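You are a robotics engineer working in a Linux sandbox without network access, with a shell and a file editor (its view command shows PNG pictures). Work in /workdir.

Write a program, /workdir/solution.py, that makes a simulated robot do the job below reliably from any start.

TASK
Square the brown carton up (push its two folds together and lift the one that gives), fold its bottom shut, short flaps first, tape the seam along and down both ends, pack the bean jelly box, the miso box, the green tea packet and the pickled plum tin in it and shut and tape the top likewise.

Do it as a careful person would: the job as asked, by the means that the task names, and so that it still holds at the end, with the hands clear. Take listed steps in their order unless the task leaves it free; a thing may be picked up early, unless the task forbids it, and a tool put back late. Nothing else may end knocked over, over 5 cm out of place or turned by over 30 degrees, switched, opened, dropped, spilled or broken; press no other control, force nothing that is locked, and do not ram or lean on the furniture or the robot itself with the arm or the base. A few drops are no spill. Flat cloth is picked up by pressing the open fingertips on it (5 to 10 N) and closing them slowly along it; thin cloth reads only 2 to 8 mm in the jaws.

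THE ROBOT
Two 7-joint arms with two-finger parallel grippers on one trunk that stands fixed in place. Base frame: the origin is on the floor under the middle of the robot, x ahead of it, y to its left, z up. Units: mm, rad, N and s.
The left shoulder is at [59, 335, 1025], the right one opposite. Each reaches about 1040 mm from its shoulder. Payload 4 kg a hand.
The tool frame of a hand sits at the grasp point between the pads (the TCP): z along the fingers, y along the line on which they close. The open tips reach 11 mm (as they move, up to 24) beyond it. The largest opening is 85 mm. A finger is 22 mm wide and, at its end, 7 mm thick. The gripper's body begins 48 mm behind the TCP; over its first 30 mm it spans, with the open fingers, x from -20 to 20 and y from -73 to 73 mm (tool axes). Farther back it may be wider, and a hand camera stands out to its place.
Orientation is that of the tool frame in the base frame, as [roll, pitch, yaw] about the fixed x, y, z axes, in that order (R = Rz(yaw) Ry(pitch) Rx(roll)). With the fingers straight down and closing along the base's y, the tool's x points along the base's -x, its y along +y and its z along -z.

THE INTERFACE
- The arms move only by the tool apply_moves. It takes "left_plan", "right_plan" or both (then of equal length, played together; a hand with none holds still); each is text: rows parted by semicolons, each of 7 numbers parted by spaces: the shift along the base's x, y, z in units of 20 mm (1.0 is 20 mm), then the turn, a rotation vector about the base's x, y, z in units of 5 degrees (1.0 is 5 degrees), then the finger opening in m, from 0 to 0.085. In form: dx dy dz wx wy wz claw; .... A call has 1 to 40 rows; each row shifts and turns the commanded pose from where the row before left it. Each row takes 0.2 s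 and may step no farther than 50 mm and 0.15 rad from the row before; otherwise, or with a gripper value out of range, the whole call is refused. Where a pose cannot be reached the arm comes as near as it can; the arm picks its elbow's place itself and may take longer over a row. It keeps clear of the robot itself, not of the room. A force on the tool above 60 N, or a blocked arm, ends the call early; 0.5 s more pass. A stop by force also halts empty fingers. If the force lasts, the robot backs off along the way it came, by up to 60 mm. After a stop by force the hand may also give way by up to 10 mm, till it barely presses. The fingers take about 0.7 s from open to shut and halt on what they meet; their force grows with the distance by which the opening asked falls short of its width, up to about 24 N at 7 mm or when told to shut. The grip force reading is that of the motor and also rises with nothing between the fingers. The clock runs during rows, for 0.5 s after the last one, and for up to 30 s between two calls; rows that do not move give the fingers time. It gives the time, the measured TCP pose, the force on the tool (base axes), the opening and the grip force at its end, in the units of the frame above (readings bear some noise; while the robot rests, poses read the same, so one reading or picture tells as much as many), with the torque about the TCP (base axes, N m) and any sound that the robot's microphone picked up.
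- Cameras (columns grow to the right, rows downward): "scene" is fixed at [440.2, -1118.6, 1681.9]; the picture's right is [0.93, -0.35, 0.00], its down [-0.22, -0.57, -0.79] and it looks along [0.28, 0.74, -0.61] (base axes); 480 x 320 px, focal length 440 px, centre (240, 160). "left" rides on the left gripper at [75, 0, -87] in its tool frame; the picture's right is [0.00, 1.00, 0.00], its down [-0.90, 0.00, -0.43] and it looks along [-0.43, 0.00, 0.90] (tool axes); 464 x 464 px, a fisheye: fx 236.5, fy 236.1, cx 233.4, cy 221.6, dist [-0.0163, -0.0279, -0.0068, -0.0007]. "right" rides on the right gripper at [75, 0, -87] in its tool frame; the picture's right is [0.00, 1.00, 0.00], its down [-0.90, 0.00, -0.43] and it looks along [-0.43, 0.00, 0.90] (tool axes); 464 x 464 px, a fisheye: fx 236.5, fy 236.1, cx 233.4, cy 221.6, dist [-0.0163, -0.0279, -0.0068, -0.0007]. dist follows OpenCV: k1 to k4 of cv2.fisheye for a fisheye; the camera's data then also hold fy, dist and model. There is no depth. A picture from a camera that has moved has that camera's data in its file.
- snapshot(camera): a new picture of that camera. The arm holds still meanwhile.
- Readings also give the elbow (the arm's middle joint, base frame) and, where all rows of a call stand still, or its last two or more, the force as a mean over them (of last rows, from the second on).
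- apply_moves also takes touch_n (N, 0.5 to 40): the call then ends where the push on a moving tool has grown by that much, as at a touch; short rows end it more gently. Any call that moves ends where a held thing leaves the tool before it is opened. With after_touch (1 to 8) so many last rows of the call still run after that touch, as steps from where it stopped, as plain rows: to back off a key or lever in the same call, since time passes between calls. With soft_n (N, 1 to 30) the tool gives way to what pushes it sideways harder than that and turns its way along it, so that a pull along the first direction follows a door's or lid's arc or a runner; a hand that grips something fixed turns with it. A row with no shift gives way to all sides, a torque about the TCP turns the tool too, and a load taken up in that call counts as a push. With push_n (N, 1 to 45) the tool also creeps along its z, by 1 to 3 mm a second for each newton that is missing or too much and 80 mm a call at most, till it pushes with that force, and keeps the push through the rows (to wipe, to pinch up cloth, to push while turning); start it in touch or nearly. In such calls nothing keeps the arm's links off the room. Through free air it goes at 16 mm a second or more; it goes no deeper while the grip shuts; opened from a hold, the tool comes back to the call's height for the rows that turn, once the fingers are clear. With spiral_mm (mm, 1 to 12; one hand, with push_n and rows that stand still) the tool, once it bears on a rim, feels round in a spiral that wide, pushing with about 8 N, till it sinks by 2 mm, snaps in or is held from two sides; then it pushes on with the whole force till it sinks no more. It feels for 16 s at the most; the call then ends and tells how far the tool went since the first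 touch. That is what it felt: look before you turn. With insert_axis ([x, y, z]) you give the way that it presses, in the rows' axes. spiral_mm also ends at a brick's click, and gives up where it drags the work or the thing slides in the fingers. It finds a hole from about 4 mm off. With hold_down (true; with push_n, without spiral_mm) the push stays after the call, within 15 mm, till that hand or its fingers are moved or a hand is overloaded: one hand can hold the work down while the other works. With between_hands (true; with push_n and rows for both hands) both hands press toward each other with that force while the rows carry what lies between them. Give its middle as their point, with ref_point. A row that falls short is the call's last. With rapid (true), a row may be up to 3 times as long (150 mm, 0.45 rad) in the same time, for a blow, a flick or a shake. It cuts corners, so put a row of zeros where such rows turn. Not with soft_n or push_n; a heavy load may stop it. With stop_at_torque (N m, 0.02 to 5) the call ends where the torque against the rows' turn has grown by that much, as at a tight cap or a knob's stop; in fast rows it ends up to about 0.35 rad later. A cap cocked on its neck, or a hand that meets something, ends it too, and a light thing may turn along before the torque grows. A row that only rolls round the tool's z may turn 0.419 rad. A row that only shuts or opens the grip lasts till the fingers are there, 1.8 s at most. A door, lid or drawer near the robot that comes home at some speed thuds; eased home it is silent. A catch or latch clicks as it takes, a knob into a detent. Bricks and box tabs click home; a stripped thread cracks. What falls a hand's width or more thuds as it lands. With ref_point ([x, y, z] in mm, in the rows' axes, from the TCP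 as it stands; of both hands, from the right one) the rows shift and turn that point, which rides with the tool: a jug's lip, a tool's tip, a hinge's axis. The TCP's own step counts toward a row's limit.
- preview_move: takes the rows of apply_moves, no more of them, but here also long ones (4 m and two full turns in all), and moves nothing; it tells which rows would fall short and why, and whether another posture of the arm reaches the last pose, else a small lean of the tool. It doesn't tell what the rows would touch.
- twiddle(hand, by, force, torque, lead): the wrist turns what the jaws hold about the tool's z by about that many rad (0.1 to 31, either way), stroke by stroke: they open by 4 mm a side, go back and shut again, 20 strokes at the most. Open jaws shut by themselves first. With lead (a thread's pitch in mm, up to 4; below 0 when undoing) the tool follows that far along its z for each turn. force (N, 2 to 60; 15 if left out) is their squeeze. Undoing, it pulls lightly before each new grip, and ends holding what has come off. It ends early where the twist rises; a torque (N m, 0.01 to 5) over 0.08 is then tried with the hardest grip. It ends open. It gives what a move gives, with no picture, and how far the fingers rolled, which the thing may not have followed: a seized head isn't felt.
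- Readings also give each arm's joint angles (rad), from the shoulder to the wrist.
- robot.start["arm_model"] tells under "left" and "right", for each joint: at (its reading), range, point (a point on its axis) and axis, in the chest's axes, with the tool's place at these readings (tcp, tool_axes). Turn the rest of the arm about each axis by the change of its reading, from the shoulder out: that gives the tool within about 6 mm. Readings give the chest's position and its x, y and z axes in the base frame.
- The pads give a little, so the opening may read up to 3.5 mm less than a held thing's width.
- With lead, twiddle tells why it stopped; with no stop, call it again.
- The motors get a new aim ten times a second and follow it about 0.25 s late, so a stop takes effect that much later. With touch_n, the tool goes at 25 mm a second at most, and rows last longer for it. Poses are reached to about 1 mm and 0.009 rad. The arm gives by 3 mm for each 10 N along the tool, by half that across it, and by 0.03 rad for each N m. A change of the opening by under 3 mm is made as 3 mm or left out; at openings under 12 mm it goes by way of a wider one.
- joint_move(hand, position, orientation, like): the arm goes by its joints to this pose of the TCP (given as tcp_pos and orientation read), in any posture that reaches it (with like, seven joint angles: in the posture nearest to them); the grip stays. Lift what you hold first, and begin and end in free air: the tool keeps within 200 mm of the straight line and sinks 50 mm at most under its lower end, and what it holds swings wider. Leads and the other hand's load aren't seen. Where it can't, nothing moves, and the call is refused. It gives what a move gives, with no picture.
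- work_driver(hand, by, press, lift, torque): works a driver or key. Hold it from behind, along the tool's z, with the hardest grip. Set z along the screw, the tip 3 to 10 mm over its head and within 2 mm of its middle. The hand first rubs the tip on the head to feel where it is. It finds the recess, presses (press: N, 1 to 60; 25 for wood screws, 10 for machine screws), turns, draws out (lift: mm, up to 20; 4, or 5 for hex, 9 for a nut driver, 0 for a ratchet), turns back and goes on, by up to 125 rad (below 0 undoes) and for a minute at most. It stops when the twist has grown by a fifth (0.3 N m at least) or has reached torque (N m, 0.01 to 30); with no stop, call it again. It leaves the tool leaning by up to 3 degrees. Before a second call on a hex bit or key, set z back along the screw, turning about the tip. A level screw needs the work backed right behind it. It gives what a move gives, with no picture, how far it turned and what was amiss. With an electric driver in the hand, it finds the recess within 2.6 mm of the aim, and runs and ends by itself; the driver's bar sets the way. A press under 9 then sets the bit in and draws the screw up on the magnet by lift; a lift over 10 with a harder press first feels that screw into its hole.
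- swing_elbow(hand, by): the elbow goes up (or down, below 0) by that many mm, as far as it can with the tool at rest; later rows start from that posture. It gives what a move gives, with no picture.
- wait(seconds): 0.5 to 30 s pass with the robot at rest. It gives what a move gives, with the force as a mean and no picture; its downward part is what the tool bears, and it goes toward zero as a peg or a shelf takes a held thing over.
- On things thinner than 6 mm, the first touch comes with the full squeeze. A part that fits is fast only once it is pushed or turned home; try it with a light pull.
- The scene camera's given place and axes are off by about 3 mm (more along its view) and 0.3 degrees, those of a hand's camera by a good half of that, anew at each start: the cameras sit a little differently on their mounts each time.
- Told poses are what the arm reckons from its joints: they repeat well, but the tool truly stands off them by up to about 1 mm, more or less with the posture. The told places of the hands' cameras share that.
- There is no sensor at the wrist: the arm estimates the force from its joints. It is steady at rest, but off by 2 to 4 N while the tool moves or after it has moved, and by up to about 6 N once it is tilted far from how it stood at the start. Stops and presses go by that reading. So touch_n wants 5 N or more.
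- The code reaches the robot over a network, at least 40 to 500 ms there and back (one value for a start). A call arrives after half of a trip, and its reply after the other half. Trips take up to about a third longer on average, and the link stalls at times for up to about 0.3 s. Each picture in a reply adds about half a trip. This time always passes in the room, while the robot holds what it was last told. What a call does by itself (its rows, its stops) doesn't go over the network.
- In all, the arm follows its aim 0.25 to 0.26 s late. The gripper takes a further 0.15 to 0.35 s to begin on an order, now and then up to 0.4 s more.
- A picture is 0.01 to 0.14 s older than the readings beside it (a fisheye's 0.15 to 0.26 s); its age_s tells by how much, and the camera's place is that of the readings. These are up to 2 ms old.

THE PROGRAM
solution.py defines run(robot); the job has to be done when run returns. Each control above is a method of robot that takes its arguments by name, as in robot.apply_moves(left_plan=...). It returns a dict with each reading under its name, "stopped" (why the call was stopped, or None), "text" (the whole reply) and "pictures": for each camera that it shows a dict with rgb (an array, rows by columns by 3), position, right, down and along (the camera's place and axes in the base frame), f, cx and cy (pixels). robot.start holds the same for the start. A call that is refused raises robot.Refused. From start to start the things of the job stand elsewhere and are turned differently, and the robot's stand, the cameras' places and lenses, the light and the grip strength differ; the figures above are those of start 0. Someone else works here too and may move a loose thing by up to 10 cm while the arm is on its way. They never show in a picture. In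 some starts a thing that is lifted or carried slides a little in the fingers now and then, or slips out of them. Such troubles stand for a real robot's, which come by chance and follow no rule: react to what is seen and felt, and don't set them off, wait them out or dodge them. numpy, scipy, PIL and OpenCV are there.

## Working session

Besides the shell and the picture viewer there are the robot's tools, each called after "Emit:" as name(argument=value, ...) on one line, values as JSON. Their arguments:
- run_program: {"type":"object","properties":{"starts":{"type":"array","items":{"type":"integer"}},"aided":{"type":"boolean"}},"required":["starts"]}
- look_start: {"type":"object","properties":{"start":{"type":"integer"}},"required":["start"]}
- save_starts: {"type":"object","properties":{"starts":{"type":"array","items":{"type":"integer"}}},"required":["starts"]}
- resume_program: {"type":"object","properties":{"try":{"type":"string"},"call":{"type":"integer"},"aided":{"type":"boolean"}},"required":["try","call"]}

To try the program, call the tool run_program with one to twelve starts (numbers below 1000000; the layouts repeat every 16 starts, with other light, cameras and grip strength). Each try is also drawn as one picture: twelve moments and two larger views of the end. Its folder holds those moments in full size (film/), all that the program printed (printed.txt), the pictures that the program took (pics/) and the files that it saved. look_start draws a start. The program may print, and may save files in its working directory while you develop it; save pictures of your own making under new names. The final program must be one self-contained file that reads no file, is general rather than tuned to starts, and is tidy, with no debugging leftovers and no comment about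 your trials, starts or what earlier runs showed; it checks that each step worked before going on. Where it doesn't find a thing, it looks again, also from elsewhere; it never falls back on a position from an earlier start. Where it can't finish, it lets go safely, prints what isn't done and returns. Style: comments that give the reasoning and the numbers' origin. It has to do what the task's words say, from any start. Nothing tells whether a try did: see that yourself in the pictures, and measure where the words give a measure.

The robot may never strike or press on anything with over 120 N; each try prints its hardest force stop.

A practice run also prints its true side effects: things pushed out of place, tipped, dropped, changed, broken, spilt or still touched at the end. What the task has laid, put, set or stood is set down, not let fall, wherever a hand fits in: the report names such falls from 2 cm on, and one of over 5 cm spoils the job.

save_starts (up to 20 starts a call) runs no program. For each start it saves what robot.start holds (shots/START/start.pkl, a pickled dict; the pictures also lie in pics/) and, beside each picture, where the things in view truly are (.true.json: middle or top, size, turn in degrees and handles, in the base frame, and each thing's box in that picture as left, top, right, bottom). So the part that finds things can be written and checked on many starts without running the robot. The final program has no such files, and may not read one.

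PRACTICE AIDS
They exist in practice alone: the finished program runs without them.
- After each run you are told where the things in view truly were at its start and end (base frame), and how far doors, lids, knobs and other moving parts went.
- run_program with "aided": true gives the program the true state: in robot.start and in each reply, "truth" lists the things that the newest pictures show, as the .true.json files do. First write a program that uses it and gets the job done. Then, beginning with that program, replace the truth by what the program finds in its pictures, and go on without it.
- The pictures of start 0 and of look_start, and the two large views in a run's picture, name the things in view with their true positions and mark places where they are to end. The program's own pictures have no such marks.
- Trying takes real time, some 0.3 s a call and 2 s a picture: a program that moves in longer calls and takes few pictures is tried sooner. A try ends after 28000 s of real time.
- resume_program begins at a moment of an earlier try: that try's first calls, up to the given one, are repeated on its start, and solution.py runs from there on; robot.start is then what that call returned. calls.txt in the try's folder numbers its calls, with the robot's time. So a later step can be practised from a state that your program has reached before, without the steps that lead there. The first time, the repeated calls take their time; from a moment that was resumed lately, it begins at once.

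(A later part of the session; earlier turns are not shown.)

View /workdir/tmp/all_right.png

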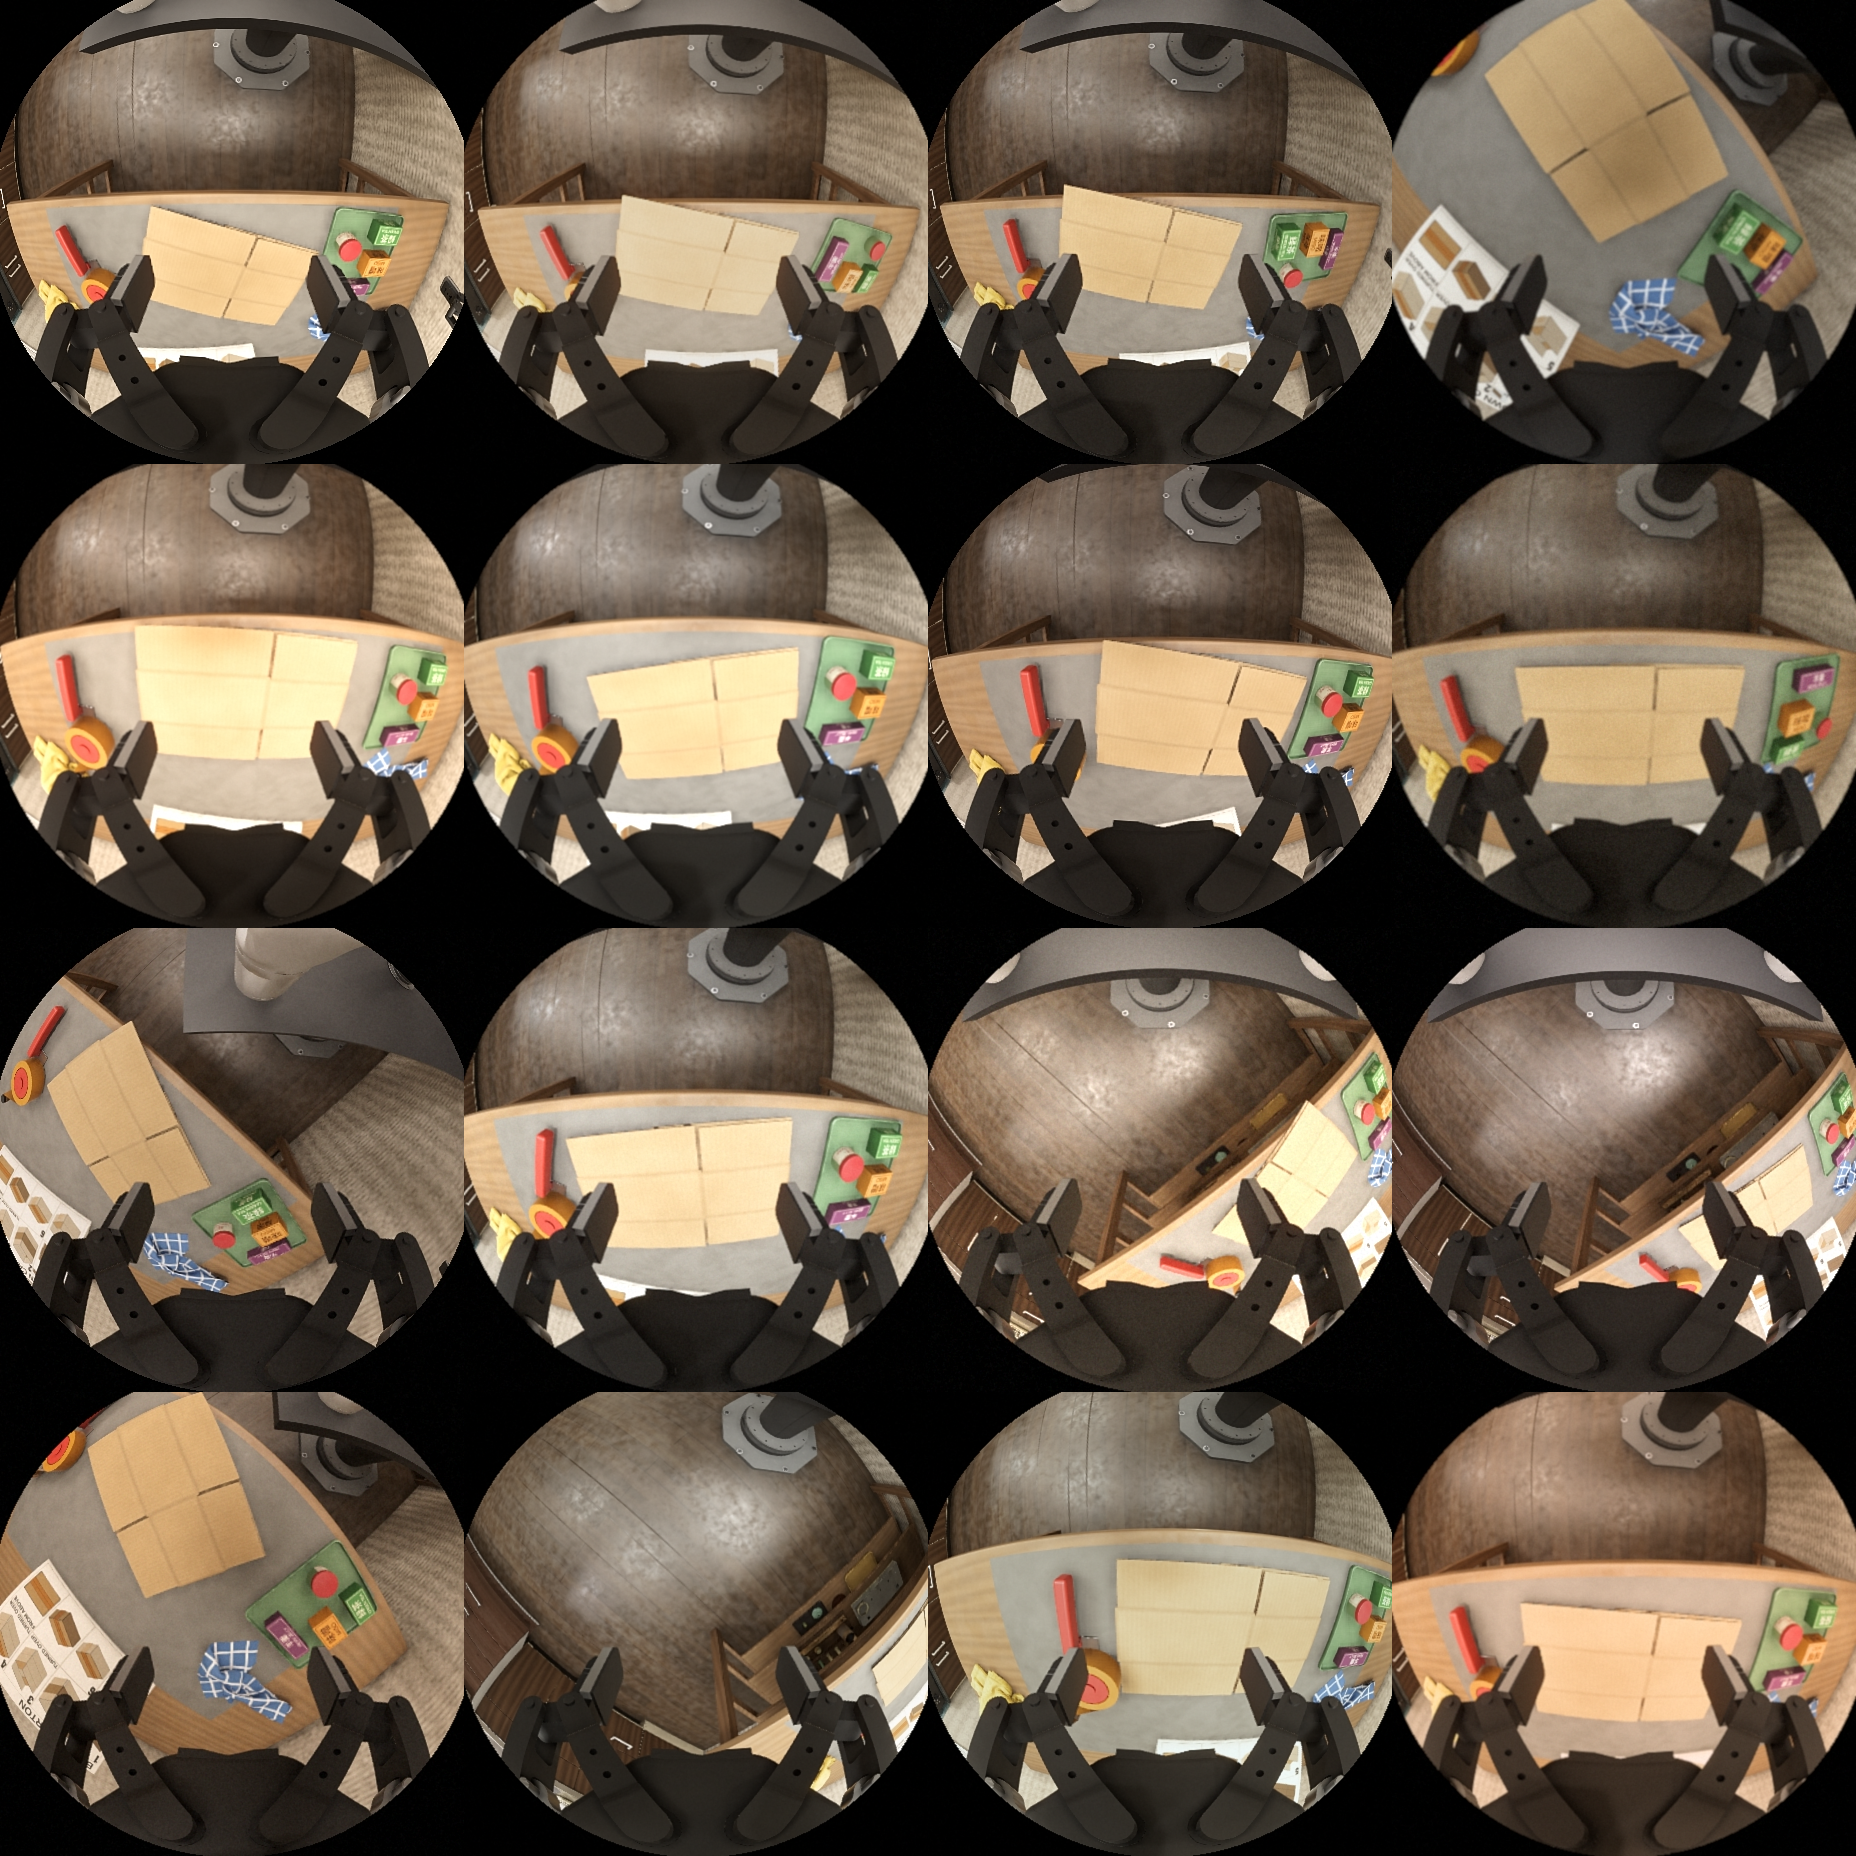

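```bash
cd /workdir; mkdir -p dev; cat > dev/base0.py <<'EOF'
import numpy as np, cv2, json, time, pickle
from scipy.spatial.transform import Rotation as Rot
np.set_printoptions(precision=1, suppress=True, linewidth=200)
def A(*a): return np.array(a, float)
def unit(v): v=np.asarray(v,float); return v/np.linalg.norm(v)
def frame(z, y):
    z=unit(z); y=unit(np.asarray(y,float)-z*np.dot(y,z)); return np.column_stack([np.cross(y,z),y,z])
def rot(axis,deg): return Rot.from_rotvec(unit(axis)*np.radians(deg)).as_matrix()
DOWN=frame([0,0,-1],[0,1,0])
class Bot:
    def __init__(s, robot):
        s.r=robot; s.last=robot.start; s.n=0
        s.grip={h:min(85,max(0,robot.start[h+'_finger_gap'])) for h in('left','right')}
    def pos(s,h): return np.array(s.last[h+'_tcp_pos'],float)
    def R(s,h): return Rot.from_euler('xyz',s.last[h+'_orientation']).as_matrix()
    def rows(s,h,p,R,g,step,ang,n=None):
        p0,R0=s.pos(h),s.R(h)
        w=Rot.from_matrix(R@R0.T).as_rotvec()
        if n is None: n=int(max(1,np.ceil(np.linalg.norm(p-p0)/step),np.ceil(np.linalg.norm(w)/ang)))
        return [list((p-p0)/n/20)+list(np.degrees(w)/n/5)+[g/1000]]*n
    def move(s,h,p=None,R=None,g=None,step=40,ang=.13,**kw):
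        p=s.pos(h) if p is None else np.asarray(p,float); R=s.R(h) if R is None else R
        if g is not None: s.grip[h]=g
        rows=s.rows(h,p,R,s.grip[h],step,ang)
        for i in range(0,len(rows),40):
            s.last=s.r.apply_moves(**{h+'_plan':';'.join(' '.join('%.5f'%v for v in r) for r in rows[i:i+40])},**kw)
        print(h,'->',p,'at',s.pos(h),'F',s.last[h+'_force'],'gap',s.last[h+'_finger_gap'],'stop',s.last['stopped'],'t',s.last['clock'])
        return s.last
EOF
cat dev/base0.py > solution.py; cat >> solution.py <<'EOF'
def run(robot):
    b=Bot(robot)
    print([k for k in robot.start]); print(dir(robot))
    t=time.time()
    r=b.move('right',[760,-170,1060],frame([0.5,0,-0.86],[0,1,0]),g=85)
    print(r['text']); print(list(r), list(r.get('pictures',{})), time.time()-t)
    r=robot.snapshot(camera='right'); print(r['text'],time.time()-t)
    b.move('right',[860,-170,1000],frame([0.35,0,-0.93],[0,1,0]))
    robot.snapshot(camera='right')
    b.move('right',[640,-460,950],DOWN)
    r=robot.snapshot(camera='right'); print(json.dumps(r.get('truth')))
    b.move('right',[760,-460,900],frame([-0.4,0,-0.9],[0,1,0]))
    r=robot.snapshot(camera='right'); print(json.dumps(r.get('truth')))
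    b.move('right',[850,-460,870],frame([-0.4,0,-0.9],[0,1,0]))
    r=robot.snapshot(camera='right'); print(json.dumps(r.get('truth')))
    r=robot.preview_move(right_plan='0 0 -20 0 0 0 0.085; 30 0 0 0 0 0 0.085'); print(r)
EOF
```

```text
(no output)
```

Emit:
run_program(starts=[7], aided=true)

```text
start 7: the program ran to its end; ended at 11 s after 11 calls; force stops 0; side effects: none; picture: runs/003_start7/film.png
truly, at the start (base frame, mm): brown carton middle [680.0, -105.0, 742.0], turned -90.0 degrees; bean jelly box middle [564.0, 171.0, 758.0], turned 100.0 degrees; brown carton inside top [635.0, -105.0, 818.0], turned -90.0 degrees; miso box middle [648.0, 145.0, 764.0], turned 100.0 degrees; green tea packet middle [729.0, 159.0, 762.0], turned 100.0 degrees; pickled plum tin middle [675.0, 247.0, 765.0], turned 100.0 degrees; brown carton back bottom flap middle [591.0, -255.0, 751.0], turned to 0.0 degrees (shut 90.0, open 0.0); brown carton front bottom flap middle [591.0, -105.0, 742.0], turned to 0.0 degrees (shut 90.0, open 0.0); green tray middle [645.0, 185.0, 747.0], turned 100.0 degrees; brown carton left bottom flap middle [595.0, -70.0, 748.0], turned to 0.0 degrees (shut 90.0, open 0.0); brown carton back wall middle [680.0, -255.0, 751.0], turned to 178.0 degrees (shut 90.0, open 0.0); brown carton right wall middle [680.0, -290.0, 744.0], turned to 2.0 degrees (shut 90.0, open 0.0); brown carton left wall middle [680.0, -70.0, 748.0], turned to 2.0 degrees (shut 90.0, open 0.0); brown carton back top flap middle [769.0, -255.0, 751.0], turned to 0.0 degrees (shut 90.0, open 0.0); brown carton front top flap middle [769.0, -105.0, 742.0], turned to 0.0 degrees (shut 90.0, open 0.0); brown carton left top flap middle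 [765.0, -70.0, 748.0], turned to 0.0 degrees (shut 90.0, open 0.0)
truly, at the end (base frame, mm): brown carton middle [680.0, -105.0, 742.0], turned -90.0 degrees; bean jelly box middle [564.0, 171.0, 758.0], turned 100.0 degrees; brown carton inside top [635.0, -105.0, 818.0], turned -90.0 degrees; miso box middle [648.0, 145.0, 764.0], turned 100.0 degrees; green tea packet middle [729.0, 159.0, 762.0], turned 100.0 degrees; pickled plum tin middle [675.0, 247.0, 765.0], turned 100.0 degrees; red tape gun middle [715.0, -490.0, 769.0], turned 0.0 degrees; brown carton right wall middle [680.0, -290.0, 744.0], turned to 2.0 degrees (shut 90.0, open 0.0); brown carton right bottom flap middle [595.0, -290.0, 744.0], turned to -0.0 degrees (shut 90.0, open 0.0); green tray middle [645.0, 185.0, 747.0], turned 100.0 degrees; brown carton back wall middle [680.0, -255.0, 751.0], turned to 178.0 degrees (shut 90.0, open 0.0); brown carton back top flap middle [769.0, -255.0, 751.0], turned to 0.0 degrees (shut 90.0, open 0.0); brown carton back bottom flap middle [591.0, -255.0, 751.0], turned to 0.0 degrees (shut 90.0, open 0.0); yellow t-shirt middle [886.0, -708.0, 772.0], its own corners (two of the hem, then the upper outer ends) [[879.0, -629.0, 741.0], [888.0, -701.0, 741.0], [786.0, -757.0, 741.0], [961.0, -653.0, 741.0]], the middle of its top edge [861.0, -792.0, 745.0], 20% lying open; tea towel middle [895.0, 233.0, 757.0], its own corners [[934.0, 361.0, 741.0], [906.0, 268.0, 741.0], [786.0, 141.0, 741.0], [999.0, 177.0, 741.0]], 30% lying open; brown carton front top flap middle [769.0, -105.0, 742.0], turned to 0.0 degrees (shut 90.0, open 0.0)
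truly, parts that move: brown carton back bottom flap turns from 90 (shut) to 0 (open) degrees: 0 at the start, 0 to 0 on the way, 0 at the end; brown carton front bottom flap turns from 90 (shut) to 0 (open) degrees: 0 at the start, 0 to 0 on the way, 0 at the end; brown carton left bottom flap turns from 90 (shut) to 0 (open) degrees: 0 at the start, 0 to 0 on the way, 0 at the end; brown carton back wall turns from 90 (shut) to 0 (open) degrees: 178 at the start, 178 to 178 on the way, 178 at the end; brown carton right wall turns from 90 (shut) to 0 (open) degrees: 2 at the start, 2 to 2 on the way, 2 at the end; brown carton left wall turns from 90 (shut) to 0 (open) degrees: 2 at the start, 2 to 2 on the way, 2 at the end; brown carton back top flap turns from 90 (shut) to 0 (open) degrees: 0 at the start, 0 to 0 on the way, 0 at the end; brown carton front top flap turns from 90 (shut) to 0 (open) degrees: 0 at the start, 0 to 0 on the way, 0 at the end
5.0, 48.0, 36.0], 'yaw': 100.0, 'tilt': 0, 'foot_top_z': [744.0, 780.0]}, {'name': 'pickled plum tin', 'centre': [675.0, 247.0, 765.0], 'size': [52.0, 52.0, 43.0], 'yaw': 100.0, 'tilt': 0, 'foot_top_z': [744.0, 787.0]}, {'name': 'red tape gun', 'centre': [715.0, -490.0, 769.0], 'size': [307.0, 125.0, 58.0], 'yaw': 0.0, 'tilt': 0, 'foot_top_z': [740.0, 798.0], 'handles': [[621.0, -507.0, 769.0]]}, {'name': 'brown carton right wall', 'centre': [680.0, -290.0, 744.0], 'moves': 'turns', 'axis': [-1.0, 0.0, 0.0], 'pivot': [680.0, -215.0, 743.0], 'now': 2.0, 'shut_open': [90.0, 0.0]}, {'name': 'brown carton right top flap', 'centre': [765.0, -290.0, 744.0], 'handles': [[795.0, -290.0, 744.0]], 'moves': 'turns', 'axis': [0.0, -1.0, 0.03], 'pivot': [727.0, -290.0, 744.0], 'now': -0.0, 'shut_open': [90.0, 0.0]}, {'name': 'brown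 carton right bottom flap', 'centre': [595.0, -290.0, 744.0], 'handles': [[565.0, -266.0, 744.0]], 'moves': 'turns', 'axis': [0.0, 1.0, -0.03], 'pivot': [633.0, -290.0, 744.0], 'now': -0.0, 'shut_open': [90.0, 0.0]}, {'name': 'green tray', 'centre': [645.0, 185.0, 747.0], 'size': [200.0, 240.0, 14.0], 'yaw': 100.0, 'tilt': 0, 'foot_top_z': [740.0, 754.0]}, {'name': 'brown carton back wall', 'centre': [680.0, -255.0, 751.0], 'moves': 'turns', 'axis': [-1.0, 0.0, 0.0], 'pivot': [680.0, -365.0, 749.0], 'now': 178.0, 'shut_open': [90.0, 0.0]}, {'name': 'brown carton back top flap', 'centre': [769.0, -255.0, 751.0], 'handles': [[799.0, -255.0, 751.0]], 'moves': 'turns', 'axis': [0.0, 1.0, 0.0], 'pivot': [731.0, -255.0, 751.0], 'now': 0.0, 'shut_open': [90.0, 0.0]}, {'name': 'brown carton back bottom flap', 'centre': [591.0, -255.0, 751.0], 'handles': [[561.0, -291.0, 751.0]], 'moves': 'turns', 'axis': [0.0, -1.0, 0.0], 'pivot': [629.0, -255.0, 751.0], 'now': 0.0, 'shut_open': [90.0, 0.0]}, {'name': 'yellow t-shirt', 'centre': [886.0, -708.0, 772.0], 'corners': [[840.0, -807.0, 742.0], [984.0, -637.0, 744.0], [935.0, -607.0, 744.0], [767.0, -755.0, 748.0]], 'top_z': 852.0, 'own_corners': [[879.0, -629.0, 741.0], [888.0, -701.0, 741.0], [786.0, -757.0, 741.0], [961.0, -653.0, 741.0]], 'lies_open': 0.2, 'neck': [861.0, -792.0, 745.0]}, {'name': 'tea towel', 'centre': [895.0, 233.0, 757.0], 'corners': [[935.0, 99.0, 754.0], [934.0, 361.0, 741.0], [862.0, 360.0, 751.0], [786.0, 141.0, 741.0]], 'top_z': 801.0, 'own_corners': [[934.0, 361.0, 741.0], [906.0, 268.0, 741.0], [786.0, 141.0, 741.0], [999.0, 177.0, 741.0]], 'lies_open': 0.3}], 'pictures': {}}
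```

```bash
cd /workdir; ls runs/003_start7 runs/003_start7/pics; cat runs/003_start7/calls.txt | cut -c1-200; cut -c1-600 runs/003_start7/printed.txt | grep -v '^\[{' | head -80
```

```text
runs/003_start7:
calls.txt
film
film.png
pics
printed.txt
solution.py

runs/003_start7/pics:
000_left.json
000_left.png
000_right.json
000_right.png
000_scene.json
000_scene.png
002_right.json
002_right.png
004_right.json
004_right.png
007_right.json
007_right.png
009_right.json
009_right.png
011_right.json
011_right.png
1 2.0 s apply_moves
2 2.1 s snapshot
3 4.4 s apply_moves
4 4.5 s snapshot
5 7.4 s apply_moves
6 7.5 s snapshot
7 9.5 s apply_moves
8 9.7 s snapshot
9 10.9 s apply_moves
10 11.0 s snapshot
11 11.2 s preview_move
['stopped', 'text', 'clock', 'left_tcp_pos', 'left_orientation', 'left_force', 'left_wrist_torque', 'left_finger_gap', 'left_finger_force', 'left_joint angles', 'left_elbow', 'right_tcp_pos', 'right_orientation', 'right_force', 'right_wrist_torque', 'right_finger_gap', 'right_finger_force', 'right_joint angles', 'right_elbow', 'chest position', 'chest axes', 'truth', 'pictures', 'arm_model']
['Refused', '__class__', '__delattr__', '__dict__', '__dir__', '__doc__', '__eq__', '__firstlineno__', '__format__', '__ge__', '__getattr__', '__getattribute__', '__getstate__', '__gt__', '__hash__', '__init__', '__init_subclass__', '__le__', '__lt__', '__module__', '__ne__', '__new__', '__reduce__', '__reduce_ex__', '__repr__', '__setattr__', '__sizeof__', '__static_attributes__', '__str__', '__subclasshook__', '__weakref__', '_answer', '_n', 'start']
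right -> [ 760. -170. 1060.] at [ 760.3 -169.4 1059.5] F [-3.5, -0.9, -0.5] gap 85.2 stop None t 2.0
clock: 2.0
left_tcp_pos: [560.8, 280.5, 980.3]
left_orientation: [-3.138, 0.002, -3.142]
left_force: [0.5, -0.2, -0.3]
left_wrist_torque: [0.02, 0.05, -0.09]
left_finger_gap: 85.2
left_finger_force: 0.2
left_joint angles: [-0.267, 0.592, -0.625, 1.375, 0.344, 1.283, 2.768]
left_elbow: [280.9, 397.0, 1376.1]
right_tcp_pos: [760.3, -169.4, 1059.5]
right_orientation: [3.138, 0.518, -3.142]
right_force: [-3.5, -0.9, -0.5]
right_wrist_torque: [0.23, -0.51, 0.18]
right_finger_gap: 85.2
right_finger_force: 0.0
right_joint angles: [-0.016, 0.749, -0.703, 0.991, 0.75, 1.103, 2.51]
right_elbow: [342.9, -341.1, 1336.0]
right joints allow a turn about the tool's z of: [6.283, -0.698]
chest position: [0.0, 0.0, 1024.8]
chest axes: [[1.0, 0.0, 0.0], [0.0, 1.0, 0.0], [0.0, 0.0, 1.0]]
['stopped', 'text', 'clock', 'left_tcp_pos', 'left_orientation', 'left_force', 'left_wrist_torque', 'left_finger_gap', 'left_finger_force', 'left_joint angles', 'left_elbow', 'right_tcp_pos', 'right_orientation', 'right_force', 'right_wrist_torque', 'right_finger_gap', 'right_finger_force', 'right_joint angles', 'right_elbow', "right joints allow a turn about the tool's z of", 'chest position', 'chest axes', 'truth', 'pictures'] [] 1.6996307373046875
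taken 3.247568368911743
right -> [ 860. -170. 1000.] at [ 844.1 -170.6 1008.7] F [-3.0, -1.1, 2.6] gap 85.2 stop None t 4.4
right -> [ 640. -460.  950.] at [ 638.9 -460.4  950.4] F [-1.1, 0.7, -0.8] gap 85.2 stop None t 7.4
right -> [ 760. -460.  900.] at [ 684.  -460.5  931.6] F [-5.0, 0.5, 2.0] gap 85.2 stop None t 9.5
right -> [ 850. -460.  870.] at [ 685.3 -461.1  930.9] F [-1.5, 0.0, 1.6] gap 85.2 stop None t 10.9
{'stopped': None, 'text': 'right hand would fall short: row 2 (row 2: joint 7 at its end (1 is at the shoulder); short by 592.0 mm and 0.0 rad; no clear posture reaches the last pose from here)', 'right hand would fall short': 'row 2 (row 2: joint 7 at its end (1 is at the shoulder); short by 592.0 mm and 0.0 rad; no clear posture reaches the last pose from here)', 'truth': [{'name': 'brown carton', 'centre': [680.0, -105.0, 742.0], 'size': [220.0, 101.0, 4.0], 'yaw': -90.0, 'tilt': 0, 'foot_top_z': [740.0, 743.0]}, {'name': 'bean jelly box', 'centre': [564.0, 171.0, 758.0], 'size': [110.0, 38
```

```bash
cd /workdir; cat > dev/mont.py <<'EOF'
import sys
from PIL import Image, ImageDraw
def mont(files,out,scale=2,cols=2,crop=None,rot=0):
    ims=[]
    for f in files:
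        im=Image.open(f).convert('RGB')
        if crop: im=im.crop(crop)
        if rot: im=im.rotate(rot)
        im=im.resize((int(im.width*scale),int(im.height*scale)),Image.LANCZOS)
        ImageDraw.Draw(im).text((4,4),f.split('/')[-1],fill=(255,255,0)); ims.append(im)
    w=max(i.width for i in ims);h=max(i.height for i in ims)
    cols=min(cols,len(ims))
    W=Image.new('RGB',(w*cols,h*((len(ims)+cols-1)//cols)))
    for k,i in enumerate(ims): W.paste(i,((k%cols)*w,(k//cols)*h))
    W.save(out)
if __name__=='__main__':
    import argparse
    a=argparse.ArgumentParser(); a.add_argument('f',nargs='+'); a.add_argument('-o',default='/workdir/tmp/m.png'); a.add_argument('-s',type=float,default=1); a.add_argument('-c',type=int,default=3); a.add_argument('-r',type=int,default=0); a.add_argument('-k',default=None)
    a=a.parse_args(); mont(a.f,a.o,a.s,a.c,tuple(map(int,a.k.split(','))) if a.k else None,a.r)
EOF
python3 dev/mont.py runs/003_start7/pics/00{2,4,7,9}_right.png -s 2 -c 2 -r 180
```

```text
(no output)
```

View /workdir/tmp/m.png

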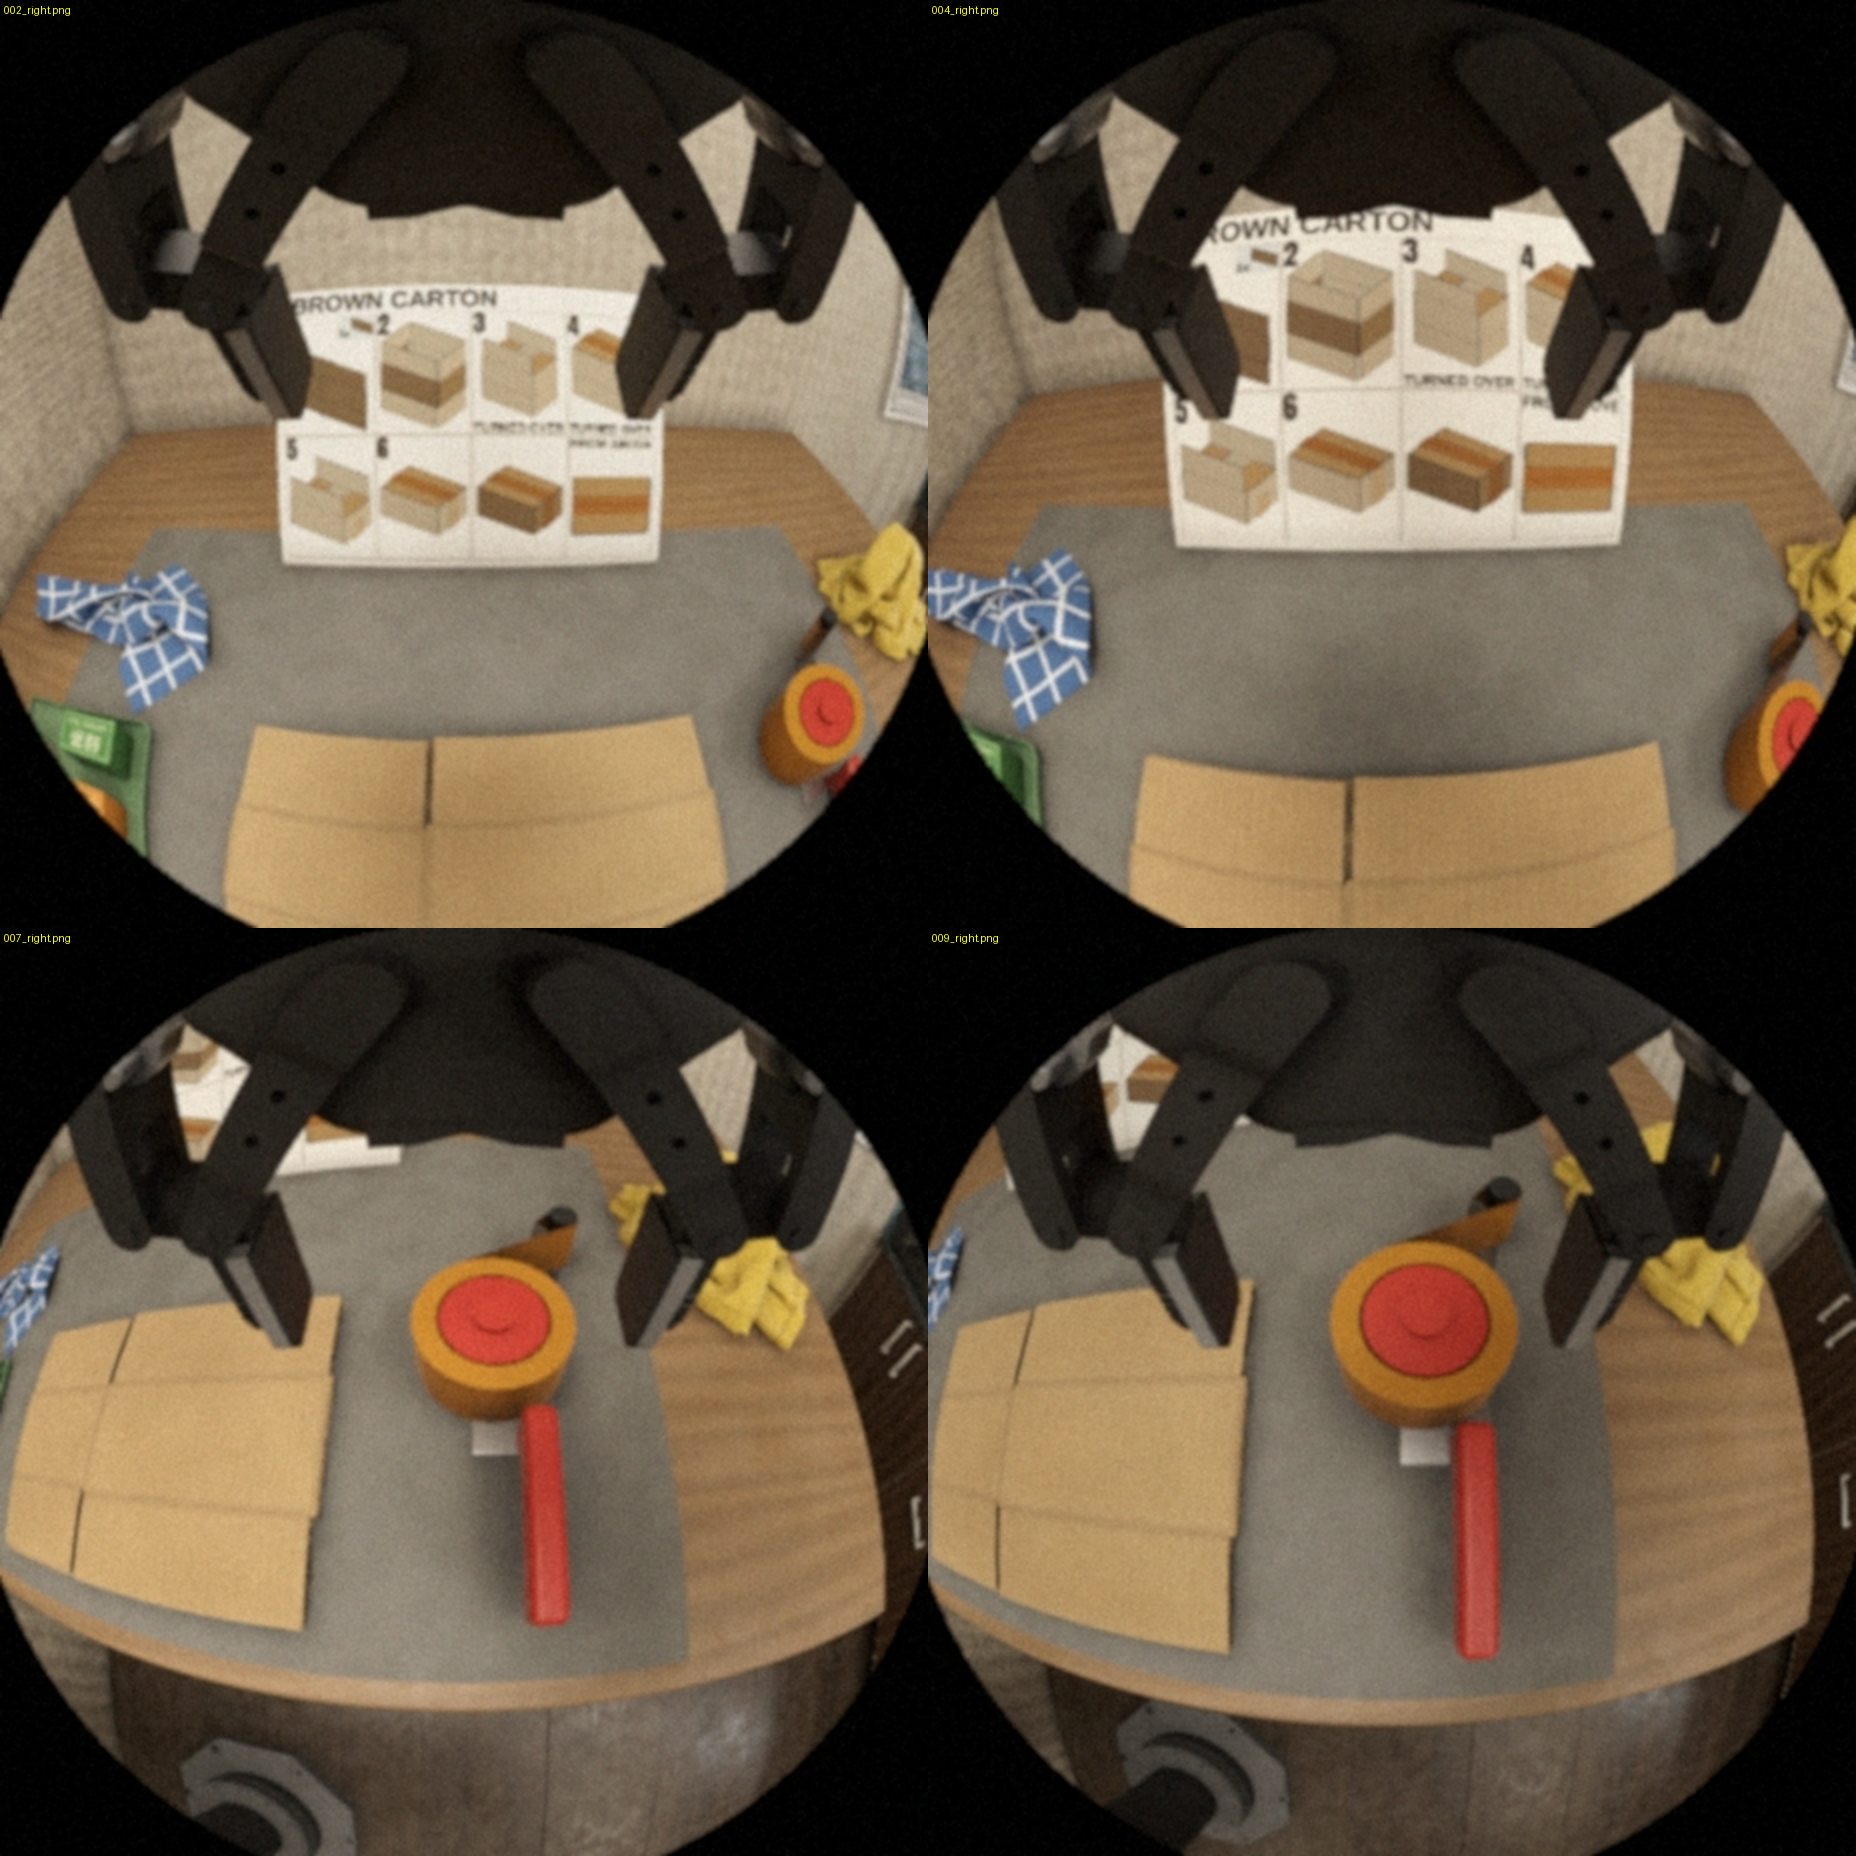

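View /workdir/runs/003_start7/film.png

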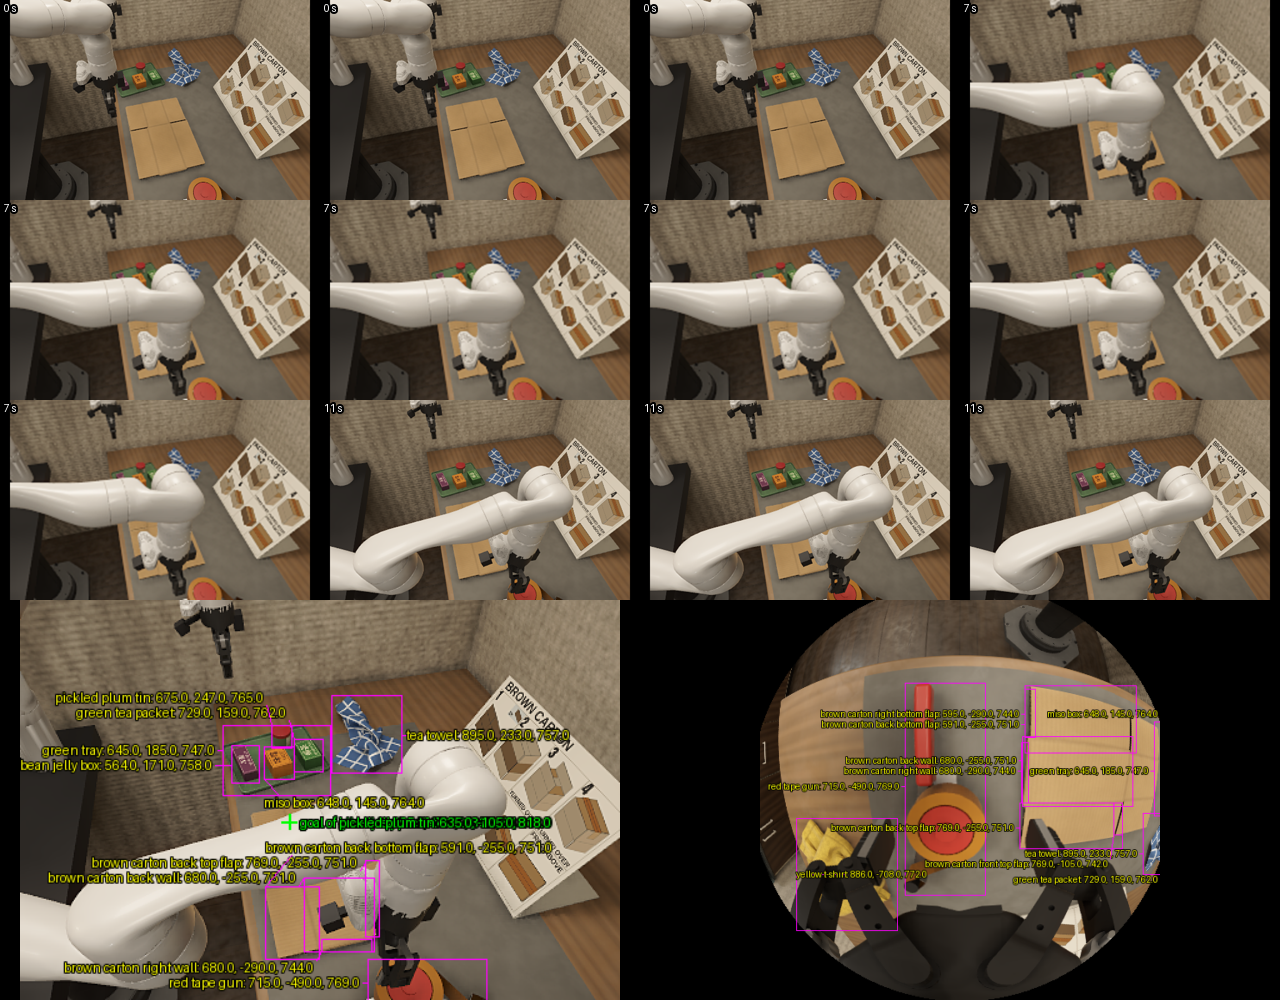

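```bash
cd /workdir; cat > dev/geo.py <<'EOF'
import numpy as np, cv2, json, pickle, glob, os
from scipy.spatial.transform import Rotation as Rot
from PIL import Image
np.set_printoptions(precision=2, suppress=True, linewidth=200)
def load(png):
    p=json.load(open(png[:-4]+'.json')); p={k:(np.array(v) if isinstance(v,list) else v) for k,v in p.items()}
    p['rgb']=np.array(Image.open(png).convert('RGB')); return p
def project(p,P):
    Q=(np.asarray(P,float)-p['position'])@np.array([p['right'],p['down'],p['along']]).T
    x,y,z=Q[...,0],Q[...,1],Q[...,2]
    if p.get('model')=='fisheye':
        r=np.hypot(x,y)+1e-9; th=np.arctan2(r,z); k=p['dist']; t2=th*th
        d=th*(1+t2*(k[0]+t2*(k[1]+t2*(k[2]+t2*k[3]))))
        ok=th<1.12
        return np.stack([p['cx']+p['f']*d*x/r,p['cy']+p['fy']*d*y/r],-1),ok
    zz=np.maximum(z,1e-6)
    return np.stack([p['cx']+p['f']*x/zz,p['cy']+p['f']*y/zz],-1),z>1
def ray(p,uv):
    uv=np.asarray(uv,float)
    x=(uv[...,0]-p['cx'])/p['f']; y=(uv[...,1]-p['cy'])/p.get('fy',p['f'])
    if p.get('model')=='fisheye':
        d=np.hypot(x,y)+1e-12; th=d.copy(); k=p['dist']
        for _ in range(12):
            t2=th*th; th=d/(1+t2*(k[0]+t2*(k[1]+t2*(k[2]+t2*k[3]))))
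        v=np.stack([np.sin(th)*x/d,np.sin(th)*y/d,np.cos(th)],-1)
    else:
        v=np.stack([x,y,np.ones_like(x)],-1); v/=np.linalg.norm(v,axis=-1,keepdims=True)
    return v@np.array([p['right'],p['down'],p['along']])
def hit(p,uv,z):
    d=ray(p,uv); t=(z-p['position'][2])/d[...,2]; return p['position']+d*t[...,None]
def ortho(p,O,U,V,w,h,res):
    j,i=np.meshgrid(np.arange(w),np.arange(h))
    P=np.asarray(O,float)+j[...,None]*res*np.asarray(U,float)+i[...,None]*res*np.asarray(V,float)
    uv,ok=project(p,P); H,W=p['rgb'].shape[:2]
    ok=ok&(uv[...,0]>0)&(uv[...,0]<W-1)&(uv[...,1]>0)&(uv[...,1]<H-1)
    im=cv2.remap(p['rgb'],uv[...,0].astype('f'),uv[...,1].astype('f'),cv2.INTER_CUBIC)
    im[~ok]=0; return im,ok
def truth(i):
    T={}
    for c in ['scene','left','right']:
        for t in json.load(open(f'/workdir/shots/{i}/pics/000_{c}.true.json'))['things']: T[t['name']]=t
    return T
EOF
cat > tmp/a.py <<'EOF'
import sys; sys.path.insert(0,'dev')
from geo import *
ims=[]
for i in [7,4,3,8,12,10,11,13]:
    p=load(f'shots/{i}/pics/000_scene.png')
    res=4
    im,ok=ortho(p,[1300,1100,740],[0,-1,0],[-1,0,0],560,380,res)
    px=lambda x,y:(int((1100-y)/res),int((1300-x)/res))
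    for s,c in((335,(255,0,0)),(-335,(0,255,255))):
        cv2.circle(im,px(59,s),5,c,-1)
        for r in(700,950): cv2.circle(im,px(59,s),int(r/res),c,1)
    cv2.putText(im,str(i),(5,20),0,.7,(255,255,0),2)
    ims.append(im)
Image.fromarray(np.vstack([np.hstack(ims[k:k+3]+[ims[0]*0]*(3-len(ims[k:k+3]))) for k in (0,3,6)])).save('tmp/m.png')
EOF
python3 tmp/a.py
```

```text
(no output)
```

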